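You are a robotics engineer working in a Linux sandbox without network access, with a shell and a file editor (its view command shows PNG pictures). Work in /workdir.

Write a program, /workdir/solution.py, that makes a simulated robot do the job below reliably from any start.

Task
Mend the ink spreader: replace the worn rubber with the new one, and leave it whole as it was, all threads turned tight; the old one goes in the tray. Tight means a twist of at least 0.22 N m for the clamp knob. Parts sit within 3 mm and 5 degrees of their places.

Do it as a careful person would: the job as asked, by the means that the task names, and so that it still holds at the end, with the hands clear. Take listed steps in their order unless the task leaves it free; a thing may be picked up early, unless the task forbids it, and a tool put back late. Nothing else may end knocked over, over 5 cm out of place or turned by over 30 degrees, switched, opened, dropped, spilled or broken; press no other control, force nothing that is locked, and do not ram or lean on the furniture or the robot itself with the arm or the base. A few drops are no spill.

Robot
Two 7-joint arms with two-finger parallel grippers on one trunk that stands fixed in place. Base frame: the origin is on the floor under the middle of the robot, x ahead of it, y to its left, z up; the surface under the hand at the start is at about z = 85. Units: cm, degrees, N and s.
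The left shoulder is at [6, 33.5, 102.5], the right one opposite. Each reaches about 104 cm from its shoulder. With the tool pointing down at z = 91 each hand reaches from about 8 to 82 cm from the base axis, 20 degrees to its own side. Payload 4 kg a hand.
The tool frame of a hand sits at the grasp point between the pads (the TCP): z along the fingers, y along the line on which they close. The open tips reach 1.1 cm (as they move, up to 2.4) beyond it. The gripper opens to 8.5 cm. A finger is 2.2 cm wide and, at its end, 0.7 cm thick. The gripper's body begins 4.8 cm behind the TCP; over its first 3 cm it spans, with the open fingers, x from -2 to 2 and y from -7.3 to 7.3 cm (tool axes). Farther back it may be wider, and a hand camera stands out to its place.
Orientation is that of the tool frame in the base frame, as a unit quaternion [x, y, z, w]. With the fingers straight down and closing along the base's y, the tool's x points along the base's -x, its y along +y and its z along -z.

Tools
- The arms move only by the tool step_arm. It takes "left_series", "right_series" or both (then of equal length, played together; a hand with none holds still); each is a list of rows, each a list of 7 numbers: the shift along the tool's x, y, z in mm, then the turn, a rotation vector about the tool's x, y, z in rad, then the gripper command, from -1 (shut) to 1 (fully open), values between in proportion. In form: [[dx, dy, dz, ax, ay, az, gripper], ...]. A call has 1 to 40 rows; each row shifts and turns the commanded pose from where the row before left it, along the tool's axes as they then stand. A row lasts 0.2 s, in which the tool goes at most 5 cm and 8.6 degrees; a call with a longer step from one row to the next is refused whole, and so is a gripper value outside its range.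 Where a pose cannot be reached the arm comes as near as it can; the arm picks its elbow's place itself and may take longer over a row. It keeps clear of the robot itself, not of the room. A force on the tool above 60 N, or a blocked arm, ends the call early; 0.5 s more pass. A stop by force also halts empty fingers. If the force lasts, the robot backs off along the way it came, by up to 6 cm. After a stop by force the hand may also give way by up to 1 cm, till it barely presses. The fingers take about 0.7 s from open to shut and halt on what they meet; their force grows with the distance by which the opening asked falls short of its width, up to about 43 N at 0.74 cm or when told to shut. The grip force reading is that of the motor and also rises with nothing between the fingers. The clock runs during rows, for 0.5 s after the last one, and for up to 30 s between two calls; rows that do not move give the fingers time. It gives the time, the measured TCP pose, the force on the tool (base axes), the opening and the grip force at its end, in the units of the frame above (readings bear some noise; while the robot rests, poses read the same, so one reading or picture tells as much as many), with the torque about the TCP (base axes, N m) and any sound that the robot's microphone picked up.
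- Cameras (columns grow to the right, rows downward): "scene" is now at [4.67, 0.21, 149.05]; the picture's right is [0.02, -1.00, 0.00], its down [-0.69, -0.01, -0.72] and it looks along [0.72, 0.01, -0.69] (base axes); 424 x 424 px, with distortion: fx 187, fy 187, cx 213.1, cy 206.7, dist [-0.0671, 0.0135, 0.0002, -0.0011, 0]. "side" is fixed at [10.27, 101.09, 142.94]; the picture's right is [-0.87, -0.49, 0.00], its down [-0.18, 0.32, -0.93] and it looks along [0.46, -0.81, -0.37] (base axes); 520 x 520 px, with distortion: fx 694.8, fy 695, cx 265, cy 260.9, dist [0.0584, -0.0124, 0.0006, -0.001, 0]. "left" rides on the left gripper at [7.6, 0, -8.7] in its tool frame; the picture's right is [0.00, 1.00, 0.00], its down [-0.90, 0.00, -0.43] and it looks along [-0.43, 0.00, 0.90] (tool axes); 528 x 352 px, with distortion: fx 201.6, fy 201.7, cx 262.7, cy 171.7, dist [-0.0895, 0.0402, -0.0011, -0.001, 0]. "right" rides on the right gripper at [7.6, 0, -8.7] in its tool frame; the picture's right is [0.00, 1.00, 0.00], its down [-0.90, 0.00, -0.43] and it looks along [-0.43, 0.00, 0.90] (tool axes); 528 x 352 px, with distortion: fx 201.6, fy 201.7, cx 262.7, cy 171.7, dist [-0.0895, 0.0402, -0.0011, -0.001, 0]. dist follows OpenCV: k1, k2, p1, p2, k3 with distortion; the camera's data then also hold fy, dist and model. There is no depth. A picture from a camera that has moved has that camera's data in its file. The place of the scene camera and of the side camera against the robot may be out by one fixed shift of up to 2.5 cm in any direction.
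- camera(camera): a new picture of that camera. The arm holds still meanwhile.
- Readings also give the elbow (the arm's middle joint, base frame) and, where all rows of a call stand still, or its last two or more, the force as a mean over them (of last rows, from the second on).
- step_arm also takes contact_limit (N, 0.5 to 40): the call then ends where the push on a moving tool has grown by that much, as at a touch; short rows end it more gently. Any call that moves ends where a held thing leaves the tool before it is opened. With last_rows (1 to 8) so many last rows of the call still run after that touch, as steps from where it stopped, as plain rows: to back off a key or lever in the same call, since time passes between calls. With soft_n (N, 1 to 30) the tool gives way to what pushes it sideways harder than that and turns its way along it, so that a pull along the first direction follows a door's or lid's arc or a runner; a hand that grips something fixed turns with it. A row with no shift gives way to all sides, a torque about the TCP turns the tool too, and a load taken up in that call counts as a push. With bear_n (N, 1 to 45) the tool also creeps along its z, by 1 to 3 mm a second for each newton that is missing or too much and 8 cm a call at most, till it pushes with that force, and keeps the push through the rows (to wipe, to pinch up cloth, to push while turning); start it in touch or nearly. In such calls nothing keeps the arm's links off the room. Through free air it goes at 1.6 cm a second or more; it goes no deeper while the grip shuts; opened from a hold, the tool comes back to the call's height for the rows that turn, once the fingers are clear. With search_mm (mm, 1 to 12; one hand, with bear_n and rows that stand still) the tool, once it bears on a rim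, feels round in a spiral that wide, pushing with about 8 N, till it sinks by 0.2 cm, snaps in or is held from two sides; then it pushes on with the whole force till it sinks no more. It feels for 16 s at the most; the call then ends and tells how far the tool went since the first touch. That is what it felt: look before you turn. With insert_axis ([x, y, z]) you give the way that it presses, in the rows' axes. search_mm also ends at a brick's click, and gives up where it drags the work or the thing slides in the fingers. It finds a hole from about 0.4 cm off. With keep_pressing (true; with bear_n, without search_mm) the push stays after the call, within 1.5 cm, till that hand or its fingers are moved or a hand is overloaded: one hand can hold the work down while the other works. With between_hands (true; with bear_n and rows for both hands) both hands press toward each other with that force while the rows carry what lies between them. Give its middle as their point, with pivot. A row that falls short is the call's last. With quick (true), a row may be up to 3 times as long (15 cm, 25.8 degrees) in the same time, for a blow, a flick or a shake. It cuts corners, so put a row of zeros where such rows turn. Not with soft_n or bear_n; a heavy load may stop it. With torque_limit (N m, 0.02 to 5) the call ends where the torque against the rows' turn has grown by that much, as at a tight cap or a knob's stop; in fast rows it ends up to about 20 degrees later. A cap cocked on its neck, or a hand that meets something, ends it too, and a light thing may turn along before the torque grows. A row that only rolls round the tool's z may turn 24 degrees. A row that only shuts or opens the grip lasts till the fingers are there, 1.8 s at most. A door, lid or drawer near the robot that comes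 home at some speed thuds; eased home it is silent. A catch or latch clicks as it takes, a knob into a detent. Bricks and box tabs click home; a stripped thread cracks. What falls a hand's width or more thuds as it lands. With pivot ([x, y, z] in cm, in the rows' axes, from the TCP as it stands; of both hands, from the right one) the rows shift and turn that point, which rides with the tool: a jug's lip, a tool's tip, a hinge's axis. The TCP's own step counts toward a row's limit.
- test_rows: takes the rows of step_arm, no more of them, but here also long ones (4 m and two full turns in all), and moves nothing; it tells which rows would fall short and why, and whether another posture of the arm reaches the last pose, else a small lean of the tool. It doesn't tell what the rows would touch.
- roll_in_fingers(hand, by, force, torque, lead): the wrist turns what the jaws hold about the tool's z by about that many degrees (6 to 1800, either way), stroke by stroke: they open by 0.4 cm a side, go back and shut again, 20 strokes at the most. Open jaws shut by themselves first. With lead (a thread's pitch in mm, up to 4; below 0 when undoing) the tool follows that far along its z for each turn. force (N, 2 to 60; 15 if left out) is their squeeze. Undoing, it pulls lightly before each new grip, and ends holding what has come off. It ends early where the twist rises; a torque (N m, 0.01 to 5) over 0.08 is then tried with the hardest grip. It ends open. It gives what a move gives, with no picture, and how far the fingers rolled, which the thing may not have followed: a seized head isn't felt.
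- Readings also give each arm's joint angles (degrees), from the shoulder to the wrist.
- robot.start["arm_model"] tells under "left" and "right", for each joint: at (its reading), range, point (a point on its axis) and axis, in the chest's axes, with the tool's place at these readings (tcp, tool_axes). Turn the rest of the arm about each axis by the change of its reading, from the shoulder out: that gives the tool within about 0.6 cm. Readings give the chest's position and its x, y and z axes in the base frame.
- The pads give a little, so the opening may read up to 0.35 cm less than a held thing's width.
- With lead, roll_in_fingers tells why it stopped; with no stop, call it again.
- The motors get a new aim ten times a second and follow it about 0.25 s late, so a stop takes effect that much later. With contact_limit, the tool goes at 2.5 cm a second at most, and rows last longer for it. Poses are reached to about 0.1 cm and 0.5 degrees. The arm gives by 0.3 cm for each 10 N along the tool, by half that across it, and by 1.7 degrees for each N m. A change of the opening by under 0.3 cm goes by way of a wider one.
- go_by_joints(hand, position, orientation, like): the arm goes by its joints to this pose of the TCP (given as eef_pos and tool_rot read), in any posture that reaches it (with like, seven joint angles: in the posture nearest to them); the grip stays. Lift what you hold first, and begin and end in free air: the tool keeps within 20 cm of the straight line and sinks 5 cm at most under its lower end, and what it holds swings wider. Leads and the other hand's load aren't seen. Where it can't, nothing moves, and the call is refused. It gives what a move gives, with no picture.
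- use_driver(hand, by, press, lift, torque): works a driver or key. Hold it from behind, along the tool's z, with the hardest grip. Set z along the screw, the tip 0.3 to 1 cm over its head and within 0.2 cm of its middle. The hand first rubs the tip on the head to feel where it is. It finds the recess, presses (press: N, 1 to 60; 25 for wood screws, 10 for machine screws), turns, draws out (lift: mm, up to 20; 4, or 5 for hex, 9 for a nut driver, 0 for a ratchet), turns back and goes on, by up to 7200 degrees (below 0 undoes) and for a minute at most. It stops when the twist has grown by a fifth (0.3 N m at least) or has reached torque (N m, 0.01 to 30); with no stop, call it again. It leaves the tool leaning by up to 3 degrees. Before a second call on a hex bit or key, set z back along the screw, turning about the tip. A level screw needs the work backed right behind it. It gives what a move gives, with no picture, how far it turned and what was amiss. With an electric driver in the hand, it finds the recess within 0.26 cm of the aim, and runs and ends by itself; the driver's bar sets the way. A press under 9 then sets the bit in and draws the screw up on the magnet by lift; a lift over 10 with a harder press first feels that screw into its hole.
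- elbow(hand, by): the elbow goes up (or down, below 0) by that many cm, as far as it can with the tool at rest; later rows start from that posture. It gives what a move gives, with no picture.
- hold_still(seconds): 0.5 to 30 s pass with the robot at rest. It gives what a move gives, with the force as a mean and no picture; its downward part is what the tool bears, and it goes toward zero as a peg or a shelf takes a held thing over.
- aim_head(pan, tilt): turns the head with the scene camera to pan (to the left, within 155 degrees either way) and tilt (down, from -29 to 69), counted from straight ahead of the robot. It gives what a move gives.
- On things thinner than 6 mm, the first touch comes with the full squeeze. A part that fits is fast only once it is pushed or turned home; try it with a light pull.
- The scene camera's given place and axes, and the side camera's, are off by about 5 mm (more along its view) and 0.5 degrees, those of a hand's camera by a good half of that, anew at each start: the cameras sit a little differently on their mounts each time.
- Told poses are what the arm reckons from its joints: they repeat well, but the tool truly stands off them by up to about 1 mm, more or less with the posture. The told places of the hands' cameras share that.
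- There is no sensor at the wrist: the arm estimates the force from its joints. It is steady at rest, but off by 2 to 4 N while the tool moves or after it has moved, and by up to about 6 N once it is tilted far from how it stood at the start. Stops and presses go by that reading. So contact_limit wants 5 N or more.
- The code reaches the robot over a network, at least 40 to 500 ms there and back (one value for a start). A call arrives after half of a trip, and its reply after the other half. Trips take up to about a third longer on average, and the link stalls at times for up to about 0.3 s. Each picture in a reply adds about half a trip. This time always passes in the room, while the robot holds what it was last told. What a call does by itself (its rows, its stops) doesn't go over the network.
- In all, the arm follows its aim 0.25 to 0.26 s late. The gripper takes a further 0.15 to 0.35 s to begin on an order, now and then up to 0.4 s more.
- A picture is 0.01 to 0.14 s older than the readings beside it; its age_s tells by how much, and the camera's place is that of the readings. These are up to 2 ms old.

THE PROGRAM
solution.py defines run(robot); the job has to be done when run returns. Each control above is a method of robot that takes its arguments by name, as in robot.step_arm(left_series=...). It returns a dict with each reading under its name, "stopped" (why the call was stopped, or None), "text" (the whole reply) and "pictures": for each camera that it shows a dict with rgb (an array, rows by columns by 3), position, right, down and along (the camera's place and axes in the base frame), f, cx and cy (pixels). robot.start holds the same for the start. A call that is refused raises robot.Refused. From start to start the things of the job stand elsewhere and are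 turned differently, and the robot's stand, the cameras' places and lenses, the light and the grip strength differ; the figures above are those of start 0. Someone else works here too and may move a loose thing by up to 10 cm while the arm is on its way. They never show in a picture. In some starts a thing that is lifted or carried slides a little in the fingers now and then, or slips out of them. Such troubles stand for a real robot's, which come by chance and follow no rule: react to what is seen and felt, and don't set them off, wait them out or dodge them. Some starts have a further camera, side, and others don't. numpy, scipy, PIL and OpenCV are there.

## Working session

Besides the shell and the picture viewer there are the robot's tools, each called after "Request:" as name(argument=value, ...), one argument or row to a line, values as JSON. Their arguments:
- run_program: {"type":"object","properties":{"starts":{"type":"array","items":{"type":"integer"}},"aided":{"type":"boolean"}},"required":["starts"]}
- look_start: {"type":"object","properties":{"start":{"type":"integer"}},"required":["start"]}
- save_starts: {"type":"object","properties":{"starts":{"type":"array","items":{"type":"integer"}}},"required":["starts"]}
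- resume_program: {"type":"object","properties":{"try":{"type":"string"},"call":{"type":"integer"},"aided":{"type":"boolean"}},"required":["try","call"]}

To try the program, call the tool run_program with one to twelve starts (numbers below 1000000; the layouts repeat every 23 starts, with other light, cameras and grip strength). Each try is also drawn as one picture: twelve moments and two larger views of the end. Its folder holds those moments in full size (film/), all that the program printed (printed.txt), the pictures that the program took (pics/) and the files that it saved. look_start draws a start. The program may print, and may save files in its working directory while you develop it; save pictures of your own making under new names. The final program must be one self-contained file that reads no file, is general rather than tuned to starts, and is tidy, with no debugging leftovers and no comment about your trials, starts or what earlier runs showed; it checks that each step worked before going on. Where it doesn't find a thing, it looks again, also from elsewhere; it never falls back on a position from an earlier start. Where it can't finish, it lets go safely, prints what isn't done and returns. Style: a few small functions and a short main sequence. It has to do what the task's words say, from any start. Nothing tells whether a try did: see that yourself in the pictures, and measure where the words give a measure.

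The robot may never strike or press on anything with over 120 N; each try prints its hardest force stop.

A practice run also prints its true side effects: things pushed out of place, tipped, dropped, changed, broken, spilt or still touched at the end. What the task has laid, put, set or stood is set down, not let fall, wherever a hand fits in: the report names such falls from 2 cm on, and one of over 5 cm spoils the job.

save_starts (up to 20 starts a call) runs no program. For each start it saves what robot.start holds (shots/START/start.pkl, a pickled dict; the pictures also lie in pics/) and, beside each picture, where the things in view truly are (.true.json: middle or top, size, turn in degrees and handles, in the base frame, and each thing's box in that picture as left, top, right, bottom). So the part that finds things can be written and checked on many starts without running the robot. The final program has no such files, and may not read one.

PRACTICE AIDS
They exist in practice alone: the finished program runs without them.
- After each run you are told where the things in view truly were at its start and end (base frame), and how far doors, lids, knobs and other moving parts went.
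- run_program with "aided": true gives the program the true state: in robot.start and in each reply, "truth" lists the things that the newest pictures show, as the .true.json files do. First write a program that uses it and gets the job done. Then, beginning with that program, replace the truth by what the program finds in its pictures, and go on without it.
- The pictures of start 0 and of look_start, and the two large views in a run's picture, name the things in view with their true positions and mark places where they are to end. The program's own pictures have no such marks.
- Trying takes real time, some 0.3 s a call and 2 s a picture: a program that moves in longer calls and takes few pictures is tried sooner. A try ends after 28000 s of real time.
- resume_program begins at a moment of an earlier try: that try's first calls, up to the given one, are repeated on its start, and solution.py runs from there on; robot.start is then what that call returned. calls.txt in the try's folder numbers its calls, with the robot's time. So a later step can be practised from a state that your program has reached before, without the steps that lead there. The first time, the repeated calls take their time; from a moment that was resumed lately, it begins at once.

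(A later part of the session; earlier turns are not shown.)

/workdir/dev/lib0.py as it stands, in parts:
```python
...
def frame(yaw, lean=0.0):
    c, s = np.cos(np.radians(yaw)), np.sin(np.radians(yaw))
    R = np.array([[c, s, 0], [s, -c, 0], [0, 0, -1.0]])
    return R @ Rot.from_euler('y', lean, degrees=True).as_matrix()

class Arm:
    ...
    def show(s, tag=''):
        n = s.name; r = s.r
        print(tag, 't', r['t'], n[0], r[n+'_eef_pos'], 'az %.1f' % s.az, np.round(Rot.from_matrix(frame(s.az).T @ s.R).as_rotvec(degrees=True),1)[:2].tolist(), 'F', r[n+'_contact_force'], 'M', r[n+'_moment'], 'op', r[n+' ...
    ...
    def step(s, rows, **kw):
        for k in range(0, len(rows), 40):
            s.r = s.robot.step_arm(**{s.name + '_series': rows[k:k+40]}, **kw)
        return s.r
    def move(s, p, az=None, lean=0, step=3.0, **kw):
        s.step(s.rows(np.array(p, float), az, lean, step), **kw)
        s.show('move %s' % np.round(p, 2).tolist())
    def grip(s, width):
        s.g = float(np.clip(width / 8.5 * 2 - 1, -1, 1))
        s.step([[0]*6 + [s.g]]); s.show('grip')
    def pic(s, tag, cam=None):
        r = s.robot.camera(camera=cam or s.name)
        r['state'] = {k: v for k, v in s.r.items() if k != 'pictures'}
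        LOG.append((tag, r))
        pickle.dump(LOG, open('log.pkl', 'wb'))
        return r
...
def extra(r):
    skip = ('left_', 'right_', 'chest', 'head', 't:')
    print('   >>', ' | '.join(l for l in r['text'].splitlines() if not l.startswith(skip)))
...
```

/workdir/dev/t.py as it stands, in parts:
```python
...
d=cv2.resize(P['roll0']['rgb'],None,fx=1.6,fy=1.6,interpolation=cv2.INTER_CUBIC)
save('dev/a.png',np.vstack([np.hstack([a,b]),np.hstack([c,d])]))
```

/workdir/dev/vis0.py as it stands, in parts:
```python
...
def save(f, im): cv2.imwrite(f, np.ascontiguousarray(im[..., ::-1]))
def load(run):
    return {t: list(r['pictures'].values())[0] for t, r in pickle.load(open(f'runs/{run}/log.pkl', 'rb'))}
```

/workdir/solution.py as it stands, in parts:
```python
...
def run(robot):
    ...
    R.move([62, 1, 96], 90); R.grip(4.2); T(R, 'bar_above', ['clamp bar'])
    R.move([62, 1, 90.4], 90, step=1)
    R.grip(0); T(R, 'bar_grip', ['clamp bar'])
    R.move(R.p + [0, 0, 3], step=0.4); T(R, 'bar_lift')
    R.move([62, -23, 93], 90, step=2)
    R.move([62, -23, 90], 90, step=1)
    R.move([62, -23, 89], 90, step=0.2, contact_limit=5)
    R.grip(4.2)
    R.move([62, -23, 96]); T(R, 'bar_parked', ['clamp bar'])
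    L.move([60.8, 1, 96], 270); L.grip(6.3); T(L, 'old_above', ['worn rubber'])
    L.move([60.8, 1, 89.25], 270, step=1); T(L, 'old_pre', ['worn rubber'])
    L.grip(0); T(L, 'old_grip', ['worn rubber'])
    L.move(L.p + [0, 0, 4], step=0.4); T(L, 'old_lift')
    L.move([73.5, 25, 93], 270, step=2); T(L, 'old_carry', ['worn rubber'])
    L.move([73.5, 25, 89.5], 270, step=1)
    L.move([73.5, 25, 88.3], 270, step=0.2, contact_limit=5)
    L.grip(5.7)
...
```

```bash
cd /workdir; tail -n +18 runs/007_start0/printed.txt | cut -c1-220
```

```text
move [62, -23, 93] t 287.1 r [62.08, -23.01, 92.94] az 90.0 [-0.0, -0.2] F [-0.2, 1.2, 0.0] M [-0.14, -0.12, 0.05] op 2.59 42.5 J [11, 40, 2, 69, -1, 70, 81] 
move [62, -23, 90] t 288.4 r [61.97, -22.95, 89.96] az 90.4 [-0.0, 0.2] F [1.7, 0.9, -0.9] M [-0.06, 0.24, 0.19] op 2.59 42.4 J [11, 42, 2, 72, -1, 66, 82] 
move [62, -23, 89] t 290.0 r [61.98, -22.97, 89.55] az 90.0 [0.0, 0.2] F [-0.1, 2.8, 1.8] M [-0.29, -0.14, 0.15] op 2.59 41.8 J [11, 42, 2, 72, -1, 65, 81] stopped in row 5 (right hand): the force on the tool changed
grip t 291.2 r [61.98, -22.97, 89.55] az 89.8 [0.0, 0.2] F [-0.2, 2.5, 1.7] M [-0.22, -0.09, 0.06] op 4.24 0.0 J [11, 42, 2, 72, -1, 65, 81] 
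move [62, -23, 96] t 292.5 r [62.01, -23.08, 96.0] az 89.8 [0.0, 0.2] F [-0.2, -0.1, 0.5] M [-0.05, -0.06, 0.08] op 4.24 0.1 J [10, 39, 1, 66, -1, 75, 81] 
    T [('clamp bar', [62.0, -23.0, 87.5], -90.0, 0)]
move [60.8, 1.0, 96.0] t 295.5 l [60.78, 1.05, 95.98] az 270.2 [0.0, -0.2] F [-0.7, 0.8, 1.7] M [-0.3, 0.06, 0.07] op 6.05 0.1 J [23, 52, -21, 44, 17, 86, 52] 
grip t 297.0 l [60.76, 1.05, 96.01] az 270.2 [0.0, -0.2] F [-1.3, 0.2, 1.8] M [-0.19, -0.08, 0.04] op 6.37 0.0 J [23, 51, -21, 45, 17, 86, 52] 
    T [('worn rubber', [60.8, 1.0, 87.4], -90.0, 0)]
move [60.8, 1.0, 89.25] t 299.2 l [60.85, 1.01, 89.18] az 270.2 [0.0, -0.2] F [-0.8, 0.1, 1.4] M [-0.1, 0.17, 0.3] op 6.37 0.0 J [22, 54, -21, 52, 17, 76, 51] 
    T [('worn rubber', [60.8, 1.0, 87.4], -90.0, 0)]
grip t 301.4 l [60.84, 1.0, 89.32] az 270.2 [-0.1, 0.2] F [-0.6, 1.5, 4.0] M [-0.37, 0.2, 0.04] op 4.99 42.6 J [22, 54, -21, 53, 17, 76, 51] 
    T [('worn rubber', [60.8, 1.0, 87.5], -90.0, 0)]
move [60.84, 1.0, 93.32] t 304.2 l [60.89, 1.01, 93.28] az 270.2 [0.0, -0.2] F [0.2, -0.1, -1.0] M [-0.21, 0.08, -0.1] op 4.99 41.9 J [23, 52, -21, 48, 17, 82, 52] 
    T [('new rubber', [72.0, -23.0, 87.4], -90.0, 0), ('clamp bar', [62.0, -23.0, 87.5], -90.0, 0), ('clamp knob', [57.0, 20.1, 87.5], -90.0, 0), ('worn rubber', [60.9, 1.1, 91.4], -90.0, 1), ('spreader holder', [64.7, 1
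move [73.5, 25.0, 93.0] t 307.9 l [73.56, 24.88, 92.88] az 270.0 [-0.1, -0.2] F [0.4, 0.7, -1.3] M [-0.33, 0.16, 0.02] op 4.99 43.1 J [3, 62, -20, 28, 17, 92, 78] 
    T [('worn rubber', [73.5, 24.9, 91.1], -90.0, 1)]
move [73.5, 25.0, 89.5] t 309.5 l [73.5, 25.01, 89.53] az 269.7 [-0.1, 0.1] F [0.3, 0.7, -0.4] M [-0.12, 0.13, 0.24] op 4.99 42.4 J [2, 62, -20, 34, 17, 86, 78] 
move [73.5, 25.0, 88.3] t 311.6 l [73.52, 25.01, 88.92] az 269.8 [-0.2, 0.3] F [0.1, 0.4, 2.2] M [-0.1, 0.25, 0.11] op 4.99 42.1 J [2, 62, -20, 34, 17, 85, 78] stopped in row 7 (left hand): the force on the tool changed 
grip t 312.8 l [73.51, 25.0, 88.89] az 269.9 [0.4, 0.2] F [0.4, -0.2, 0.6] M [-0.07, 0.12, 0.11] op 5.57 0.2 J [1, 62, -20, 36, 17, 84, 77] 
move [73.5, 25.0, 94.0] t 314.6 l [73.54, 25.0, 93.89] az 269.9 [-0.1, 0.2] F [1.3, 0.4, -3.0] M [-0.05, 0.21, 0.09] op 5.57 0.0 J [3, 62, -20, 26, 17, 94, 79] 
    T [('worn rubber', [73.5, 25.0, 92.0], -90.0, 1)]
move [55, 30, 100] t 316.9 l [54.96, 30.0, 100.1] az 269.8 [-0.2, -0.2] F [0.4, 0.2, -1.9] M [0.02, 0.05, 0.02] op 5.57 0.0 J [-11, 29, -24, 79, 12, 75, 77] 
move [62, 1, 96] t 319.4 r [62.0, 1.01, 95.98] az 89.8 [0.0, 0.0] F [-0.6, 1.6, 2.6] M [-0.2, -0.3, 0.12] op 4.24 0.0 J [31, 54, 0, 36, 0, 90, 59] 
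    T [('spreader holder', [64.7, 1.0, 87.9], -90.0, 0)]
move [62, 1, 93] t 320.6 r [61.79, 1.2, 93.08] az 90.3 [-0.0, 15.1] F [-0.6, 2.8, 1.3] M [-0.44, -0.06, 0.08] op 4.24 0.0 J [22, 48, -7, 56, -9, 69, 67] 
    T [('spreader holder', [64.7, 1.0, 87.9], -90.0, 0)]
move [72, -23, 95] t 323.4 r [72.07, -23.19, 94.91] az 89.8 [-0.1, -0.1] F [-1.3, 0.9, -0.1] M [-0.14, -0.45, 0.0] op 4.24 0.0 J [8, 57, 0, 32, 0, 91, 82] 
grip t 324.6 r [72.12, -23.21, 94.99] az 89.8 [-0.1, -0.1] F [-1.1, 1.1, 0.9] M [-0.14, -0.34, -0.02] op 6.56 0.1 J [8, 57, 0, 32, 0, 91, 82] 
    T [('new rubber', [72.0, -23.0, 87.4], -90.0, 0)]
move [72.0, -23.0, 89.25] t 326.6 r [71.99, -22.97, 89.14] az 89.8 [-0.0, -0.2] F [-0.6, 0.3, -0.2] M [-0.02, 0.03, -0.03] op 6.56 0.1 J [8, 58, 0, 41, 0, 81, 81] 
grip t 328.4 r [71.99, -22.96, 89.24] az 90.2 [0.0, -0.2] F [-0.8, 1.8, 0.9] M [-0.23, -0.17, 0.12] op 4.99 42.4 J [8, 58, 0, 41, 0, 82, 82] 
    T [('new rubber', [72.0, -23.0, 87.4], -90.0, 0)]
move [71.99, -22.96, 93.24] t 330.6 r [72.04, -22.98, 93.21] az 90.2 [0.0, -0.2] F [-0.8, 0.4, 0.2] M [0.07, -0.14, 0.04] op 4.99 41.4 J [8, 57, 0, 35, 0, 88, 82] 
move [60.8, 1.0, 93.0] t 334.4 r [60.76, 0.93, 93.06] az 90.2 [0.1, 0.2] F [0.4, 0.4, 1.3] M [-0.08, -0.18, 0.11] op 4.99 42.6 J [32, 52, 0, 46, -1, 82, 59] 
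    T [('new rubber', [60.7, 0.9, 91.3], -90.0, 0), ('clamp bar', [62.0, -23.0, 87.5], -90.0, 0), ('clamp knob', [57.0, 20.1, 87.5], -90.0, 0), ('worn rubber', [54.9, 30.0, 98.3], -90.0, 1), ('spreader holder', [64.7, 1.
move [60.8, 1.0, 92.2] t 335.5 r [60.76, 1.08, 92.27] az 89.6 [-0.0, -0.2] F [-0.7, 1.0, 0.9] M [-0.09, -0.14, -0.01] op 4.99 42.4 J [32, 53, 1, 46, 0, 81, 58] 
    T [('new rubber', [60.8, 1.0, 90.5], -91.0, 0), ('clamp bar', [62.0, -23.0, 87.5], -90.0, 0), ('clamp knob', [57.0, 20.1, 87.5], -90.0, 0), ('worn rubber', [54.9, 30.0, 98.3], -90.0, 1), ('spreader holder', [64.7, 1.
still t 337.5 r [60.78, 1.04, 92.26] az 89.6 [-0.0, -0.2] F [-0.7, 1.0, 0.9] M [-0.11, -0.12, -0.02] op 4.99 42.6 J [32, 53, 1, 46, 0, 81, 58] 
still t 339.2 r [60.78, 1.04, 92.26] az 89.6 [-0.0, -0.2] F [-0.2, 0.8, 0.9] M [-0.07, -0.07, -0.01] op 4.99 41.9 J [32, 53, 1, 46, 0, 81, 58] 
zero t 340.0 r [60.78, 1.04, 92.26] az 89.6 [-0.0, -0.2] F [-0.1, 0.7, 0.7] M [-0.08, -0.03, -0.01] op 4.99 42.4 J [32, 53, 1, 46, 0, 81, 58] 
[0.3, 0, 0, 0, 0, 0] t 340.9 r [60.78, 1.04, 92.26] az 89.6 [-0.0, -0.2] F [0.0, 0.9, 0.8] M [-0.13, -0.04, -0.02] op 4.99 42.7 J [32, 53, 1, 46, 0, 81, 58] 
[0.3, 0, 0, 0, 0, 0] t 341.7 r [60.78, 1.04, 92.26] az 89.6 [-0.0, -0.2] F [-0.2, 0.9, 0.7] M [-0.12, -0.05, -0.01] op 4.99 42.8 J [32, 53, 1, 46, 0, 81, 58] 
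[0.3, 0, 0, 0, 0, 0] t 342.5 r [60.78, 1.04, 92.26] az 89.6 [-0.0, -0.2] F [-0.3, 0.8, 0.3] M [-0.13, -0.06, 0.01] op 4.99 42.6 J [32, 53, 1, 46, 0, 81, 58] 
[-0.9, 0, 0, 0, 0, 0] t 343.4 r [60.78, 1.04, 92.26] az 89.6 [-0.0, -0.2] F [-0.2, 0.8, 0.2] M [-0.12, -0.08, 0.02] op 4.99 42.8 J [32, 53, 1, 46, 0, 81, 58] 
[0, 0.3, 0, 0, 0, 0] t 344.2 r [60.78, 1.04, 92.26] az 89.6 [-0.0, -0.2] F [-0.5, 1.0, 0.4] M [-0.16, -0.12, 0.02] op 4.99 42.3 J [32, 53, 1, 46, 0, 81, 58] 
[0, 0.3, 0, 0, 0, 0] t 345.0 r [60.91, 1.07, 92.32] az 89.6 [-0.0, -0.2] F [-0.7, 1.5, 1.2] M [-0.13, -0.2, 0.08] op 4.99 42.6 J [32, 53, 1, 46, 0, 82, 58] 
[0, -0.6, 0, 0, 0, 0] t 345.9 r [60.77, 1.06, 92.22] az 89.6 [-0.0, -0.2] F [-1.0, 0.7, 0.4] M [-0.06, -0.25, 0.1] op 4.99 42.9 J [32, 53, 1, 46, 0, 81, 58] 
[0, 0, 0, 0, 0, 0.004] t 346.7 r [60.79, 1.05, 92.25] az 89.6 [-0.0, -0.2] F [-0.8, 0.8, -0.1] M [-0.02, -0.2, 0.12] op 4.99 42.2 J [32, 53, 1, 46, 0, 81, 58] 
[0, 0, 0, 0, 0, 0.004] t 347.6 r [60.79, 1.05, 92.24] az 89.6 [-0.0, -0.2] F [-0.7, 0.7, 0.0] M [-0.03, -0.17, 0.13] op 4.99 41.7 J [32, 53, 1, 46, 0, 81, 58] 
[0, 0, 0, 0, 0, -0.008] t 348.4 r [60.79, 1.05, 92.24] az 89.6 [-0.0, -0.2] F [-0.7, 0.8, 0.1] M [-0.04, -0.19, 0.14] op 4.99 43.2 J [32, 53, 1, 46, 0, 81, 58] 
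move [60.8, 1.0, 88.9] t 352.6 r [60.85, 1.02, 89.27] az 90.1 [0.0, -0.2] F [-1.0, -0.5, 1.6] M [0.06, -0.14, -0.01] op 4.99 42.2 J [32, 54, 0, 49, 0, 77, 58] stopped in row 17 (right hand): the force on the tool change
    T [('new rubber', [60.8, 1.0, 87.5], -90.0, 0), ('clamp bar', [62.0, -23.0, 87.5], -90.0, 0), ('clamp knob', [57.0, 20.1, 87.5], -90.0, 0), ('worn rubber', [54.9, 30.0, 98.2], -90.0, 1), ('spreader holder', [64.7, 1.
```

```bash
cd /workdir && cat > dev/show.py <<'E'
import sys; sys.path.insert(0,'dev')
from vis0 import *
run=sys.argv[1]; sc=float(sys.argv[2]); cols=int(sys.argv[3]); tags=sys.argv[4:]
P=load(run)
ims=[]
for t in tags:
    im=cv2.resize(P[t]['rgb'],(int(528*sc),int(352*sc)),interpolation=cv2.INTER_CUBIC); cv2.putText(im,t,(5,18),0,0.6,(0,255,0),1); ims.append(im)
while len(ims)%cols: ims.append(np.zeros_like(ims[0]))
save('dev/a.png',np.vstack([np.hstack(ims[i:i+cols]) for i in range(0,len(ims),cols)]))
E
python3 dev/show.py 007_start0 1.15 3 knobheld knobparked bar_above bar_grip bar_lift old_above old_carry old_parked holder new_grip new_over new_in
```

```text
(no output)
```

View /workdir/dev/a.png

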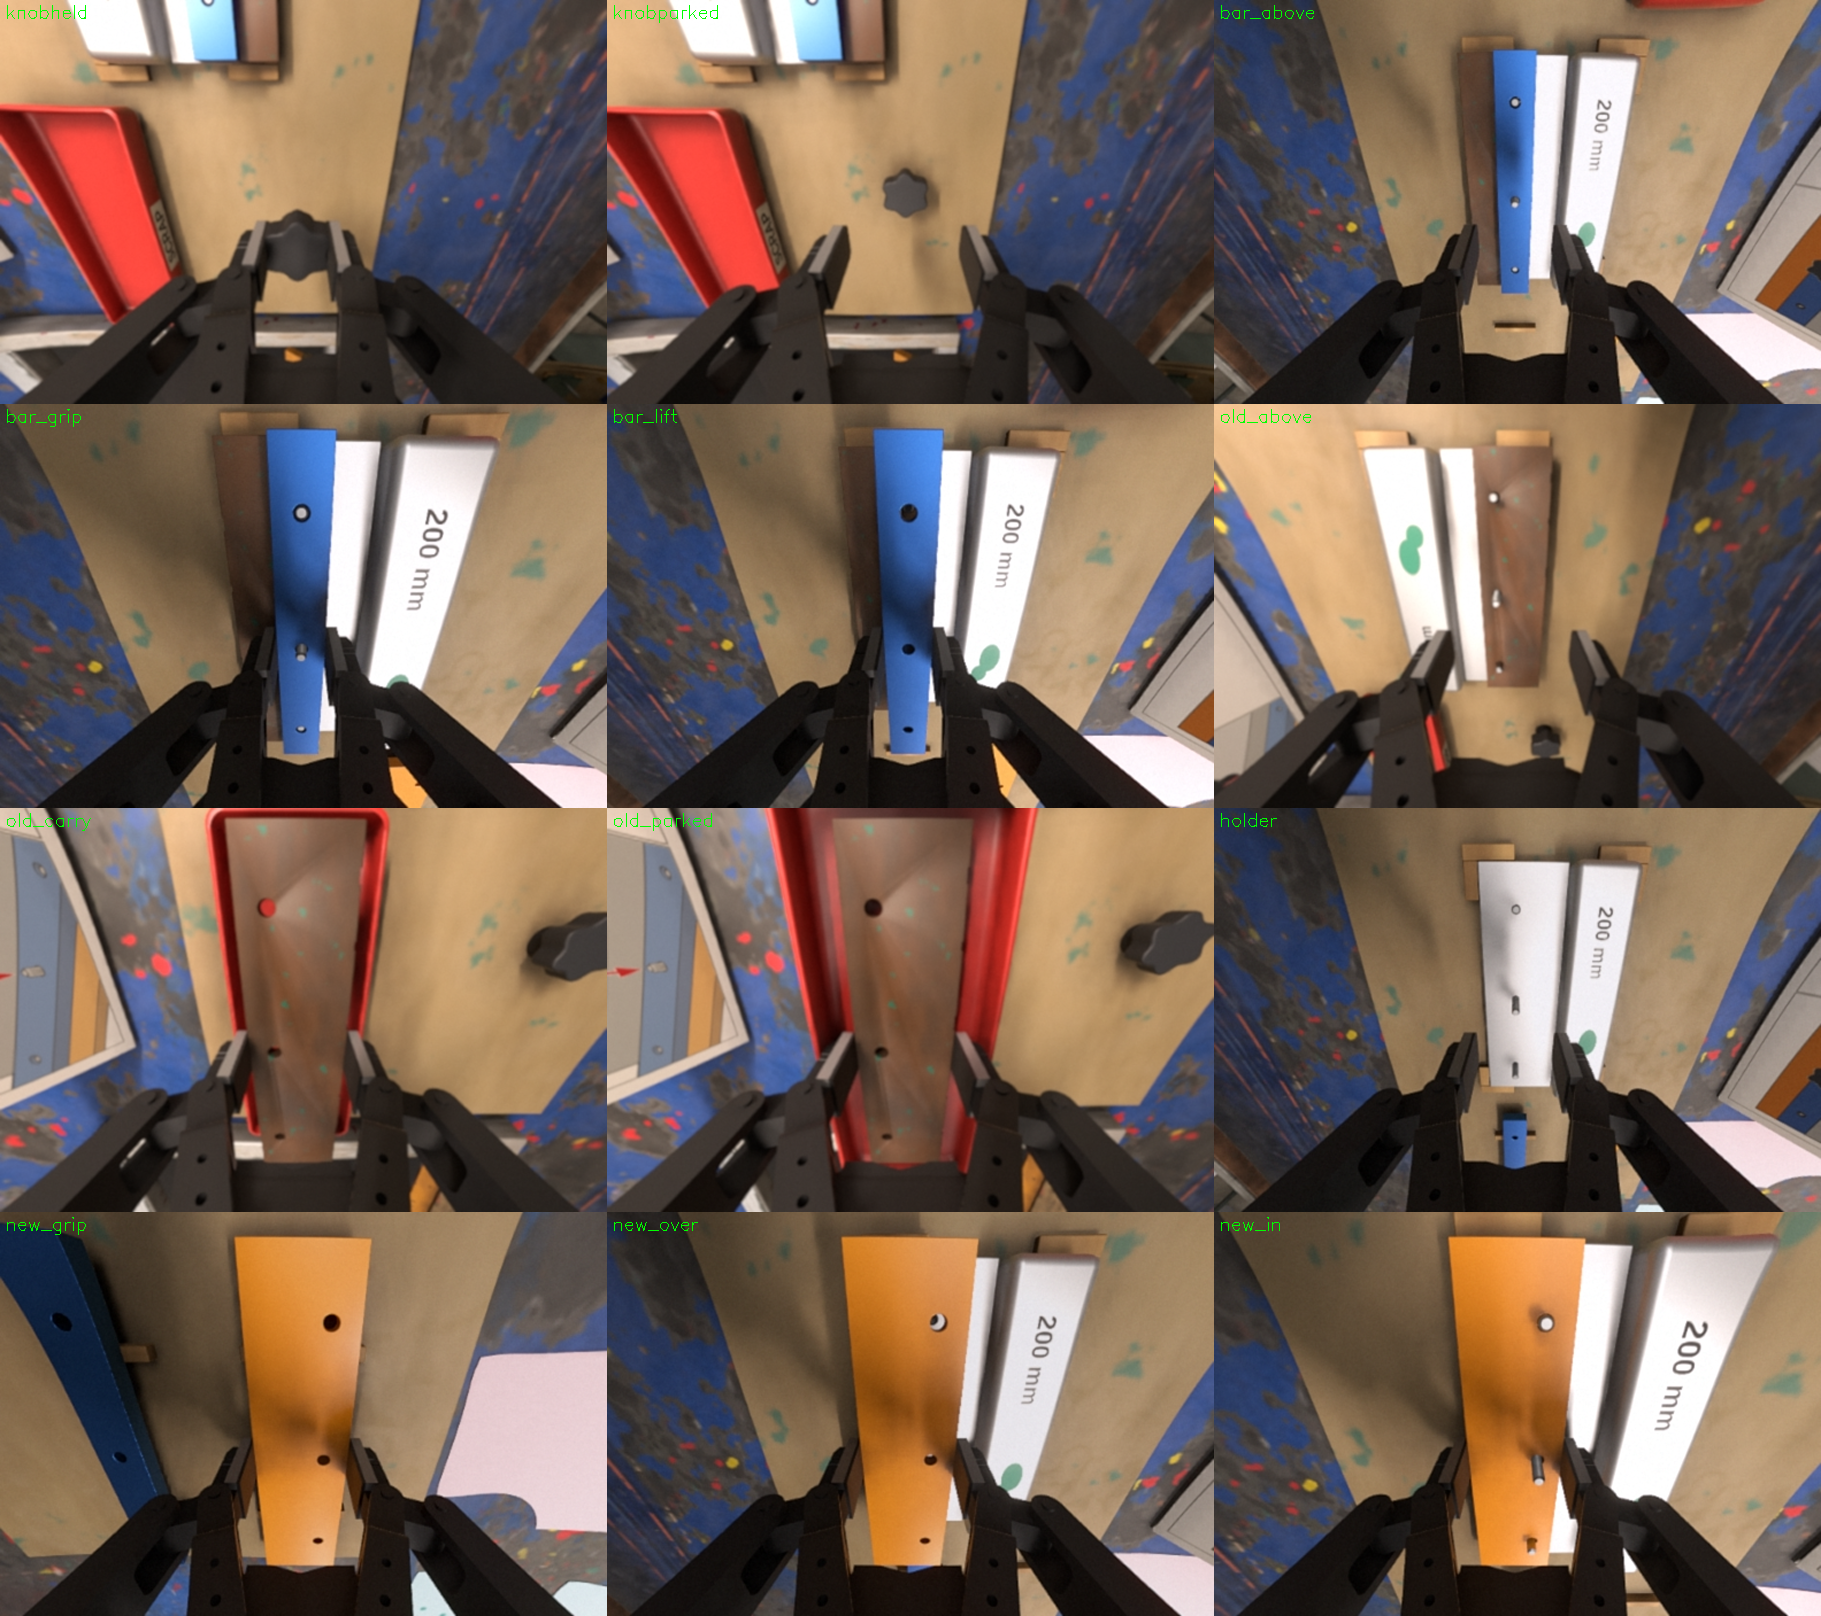

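```bash
cd /workdir && cat > dev/aided1.py <<'E'
W = {}
def see(a, tag, cam=None):
    r = a.pic(tag, cam)
    for t in r['truth']:
        if 'centre' in t:
            old = W.get(t['name'])
            if old is not None and np.abs(np.array(t['centre']) - old['centre']).max() > 0.25 and t['name'] in NAMES:
                print('    T', t['name'], t['centre'], t['yaw'], t['tilt'])
            W[t['name']] = t
NAMES = ('clamp knob', 'clamp bar', 'worn rubber', 'new rubber', 'spreader holder', 'tray')
def C(n): return np.array(W[n]['centre'])
def sh(a): return np.array([6, 33.5 if a.name == 'left' else -33.5, 102.5])
def span(a, p, az, lean): return np.linalg.norm(p - 30.95 * frame(az, lean)[:, 2] - sh(a))
def near(a, p, az, lean):
    p = np.array(p, float)
    while span(a, p, az, lean) > 72:
        d = sh(a) - p; d[2] = 0; p += 0.3 * d / np.linalg.norm(d)
    return p
def home(a): return 270 if a.name == 'left' else 90
def reach(w): return 1.1 + np.sqrt(5.715**2 - (w/2 - 0.55)**2) - 4.36
def tcp(c, w, az, lean, tip):
    R = frame(az, lean); s = np.sin(np.radians(lean))
    p = np.array(c, float) - (reach(w) - 0.4) * R[:, 2]
    p[2] = tip + reach(w) * np.cos(np.radians(lean)) + 1.0 * abs(s)
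    return p
def lean_for(a, pts):
    for l in (0, 4, 8, 12, 16):
        if all(span(a, np.array([p[0], p[1], 93.0]), home(a), l) < 72.5 for p in pts): return l
    return 20
def away(a):
    a.move(near(a, a.p + [0, 0, 5], a.az, 10), None, 10)
    a.move([48, 30 if a.name == 'left' else -30, 104], home(a), step=4)
def calib(a):
    c = C('clamp bar'); s = 1 if a.name == 'left' else -1
    for k, (az, lean, h) in enumerate([(-90, 0, 8), (90, 0, 8), (0, 30, 7), (0, 0, 7)]):
        az = home(a) + s * az
        a.move(near(a, c + [0, 0, h], az, lean), az, lean); see(a, 'cal%d%s' % (k, a.name))
def go(a, p, az, lean, **kw):
    a.move(p, az, lean, **kw)
    if np.linalg.norm(a.p - p) > 0.12: a.move(p, az, lean)
def pick(a, name, w, lean, gap):
    for k in range(3):
        c = C(name); az = home(a) + (W[name]['yaw'] + 180) % 180 - 90
        a.g = (w + gap) / 4.25 - 1
        a.move(near(a, c + [0, 0, 7.5], az, lean), az, lean); see(a, name + '_above')
        if np.linalg.norm(C(name) - c) < 1: break
    c = C(name)
    p = tcp(c, w, az, lean, W[name]['foot_top_z'][0] + 0.15)
    go(a, p + [0, 0, 2.0], az, lean); see(a, name + '_near')
    a.move(p, az, lean, step=0.5, contact_limit=8)
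    a.grip(0)
    a.move(a.p + [0, 0, 3.2], None, lean, step=0.5); see(a, name + '_held')
    return a.p - C(name)
def down(a, z, lean):
    a.move([*a.p[:2], z], None, lean, step=0.25, contact_limit=6)
def insert(a, name, w, lean, off, x):
    h = C('spreader holder')
    p = np.array([h[0] + x, h[1], 90.3]) + off
    go(a, p, home(a), lean, step=2); see(a, name + '_over')
    d = np.array([h[0] + x, h[1], 0]) - C(name); d[2] = 0
    if np.linalg.norm(d) > 0.15: go(a, a.p + d, home(a), lean)
    down(a, 87.0 + off[2], lean); see(a, name + '_in')
    a.grip(w + 1.0)
    a.move(near(a, a.p + [0, 0, 5.5], a.az, lean), None, lean, step=1.5); see(a, name + '_done')
def roll(a, deg, **kw):
    n = int(np.ceil(abs(deg) / 23.9))
    a.step([[0, 0, 0, 0, 0, float(np.radians(-deg / n)), a.g]] * n, **kw); a.show('roll %d' % deg)
def run(robot):
    L, R = Arm(robot, 'left'), Arm(robot, 'right')
    for t in robot.start['truth']:
        if 'centre' in t: W[t['name']] = t
    K, O = (L, R) if C('clamp bar')[1] > 0 else (R, L)
    s = 1 if K is L else -1
    L.move([45, 28, 112], 200); R.move([45, -28, 112], 160)
    see(L, 'survey_left'); see(R, 'survey_right'); see(L, 'survey_scene', 'scene')
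    calib(O); away(O); calib(K)
    c = C('clamp knob'); lo = 210 if K is L else -90
    K.g = 4.6 / 4.25 - 1
    go(K, c + [0, 0, 4.5], lo, 0); see(K, 'knob_near')
    for k in range(8):
        go(K, c + [0, 0, 1.9 + k * 0.067], lo, 0, step=1)
        K.grip(0); roll(K, 240); K.grip(4.6)
        roll(K, -240)
    see(K, 'knob_mid')
    go(K, c + [0, 0, 1.9 + 8 * 0.067], lo + 60, 0)
    K.r = robot.roll_in_fingers(hand=K.name, by=-1080, lead=-1.0, force=30); K.show('rif'); extra(K.r)
    K.g = -1
    K.move(K.p + [0, 0, 1.5]); see(K, 'knob_held')
    off = K.p - C('clamp knob')
    spot = np.array([54.5, c[1] + 15 * s, 87.5])
    K.move([*spot[:2], K.p[2]], home(K), step=2)
    K.move(spot + off + [0, 0, 0.6]); down(K, spot[2] + off[2] - 0.5, 0); K.grip(5.5)
    K.move(K.p + [0, 0, 6]); see(K, 'knob_parked')
    if K is L: away(L)
    lean = lean_for(R, [C('clamp bar')])
    off = pick(R, 'clamp bar', 2.6, lean, 1.6)
    spot = np.array([53.3, c[1] - 1, 86.7])
    R.move([*(spot + off)[:2], R.p[2]], 90, lean, step=2); R.move(spot + off + [0, 0, 0.6], 90, lean)
    down(R, spot[2] + off[2] - 0.5, lean); R.grip(4.2)
    R.move(R.p + [0, 0, 5], None, lean); see(R, 'bar_parked')
    away(R)
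    lean = lean_for(L, [C('worn rubber'), C('tray')])
    off = pick(L, 'worn rubber', 5.0, lean, 1.3)
    L.move(near(L, C('tray') + [-7, 0, 6], 270, lean), 270, lean, step=2); see(L, 'tray_beside')
    go(L, C('tray') + off + [0, 0, 2.3], 270, lean, step=2); see(L, 'tray_over')
    down(L, 86.6 + off[2], lean); see(L, 'tray_in')
    L.grip(5.3)
    L.move(L.p + [0, 0, 3], None, lean, step=0.7); see(L, 'tray_out')
    L.g = 1
    L.move(near(L, L.p + [0, 0, 4], 270, lean), None, lean); see(L, 'tray_done')
    away(L)
    lean = lean_for(R, [C('new rubber'), c])
    R.g = 1
    R.move(near(R, c + [0, 0, 4], 90, lean), 90, lean); see(R, 'holder')
    off = pick(R, 'new rubber', 5.0, lean, 2.0)
    insert(R, 'new rubber', 5.0, lean, off, -3.9)
    off = pick(R, 'clamp bar', 2.6, lean, 2.0)
    insert(R, 'clamp bar', 2.6, lean, off, -2.7)
    if K is L: away(R)
    K.g = 0.5
    K.move(C('clamp knob') + [0, 0, 8], home(K)); see(K, 'knob_above')
    az = home(K) + (W['clamp knob']['yaw'] + 90 + 30) % 60 - 30
    go(K, C('clamp knob') + [0, 0, 4.5], az, 0); see(K, 'knob_near2')
    go(K, C('clamp knob') + [0, 0, 1.9], az, 0, step=1); K.grip(0)
    K.move(K.p + [0, 0, 4.3], step=1); see(K, 'knob_held2')
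    off = K.p - C('clamp knob')
    h = C('spreader holder')
    go(K, np.array([h[0] - 2.7, h[1], 91.4]) + off, lo + 240, 0, step=2); see(K, 'knob_over')
    down(K, 90.3 + off[2], 0); see(K, 'knob_on')
    print('T', W['clamp knob'])
E
cat dev/lib0.py dev/aided1.py > solution.py
```

```text
(no output)
```

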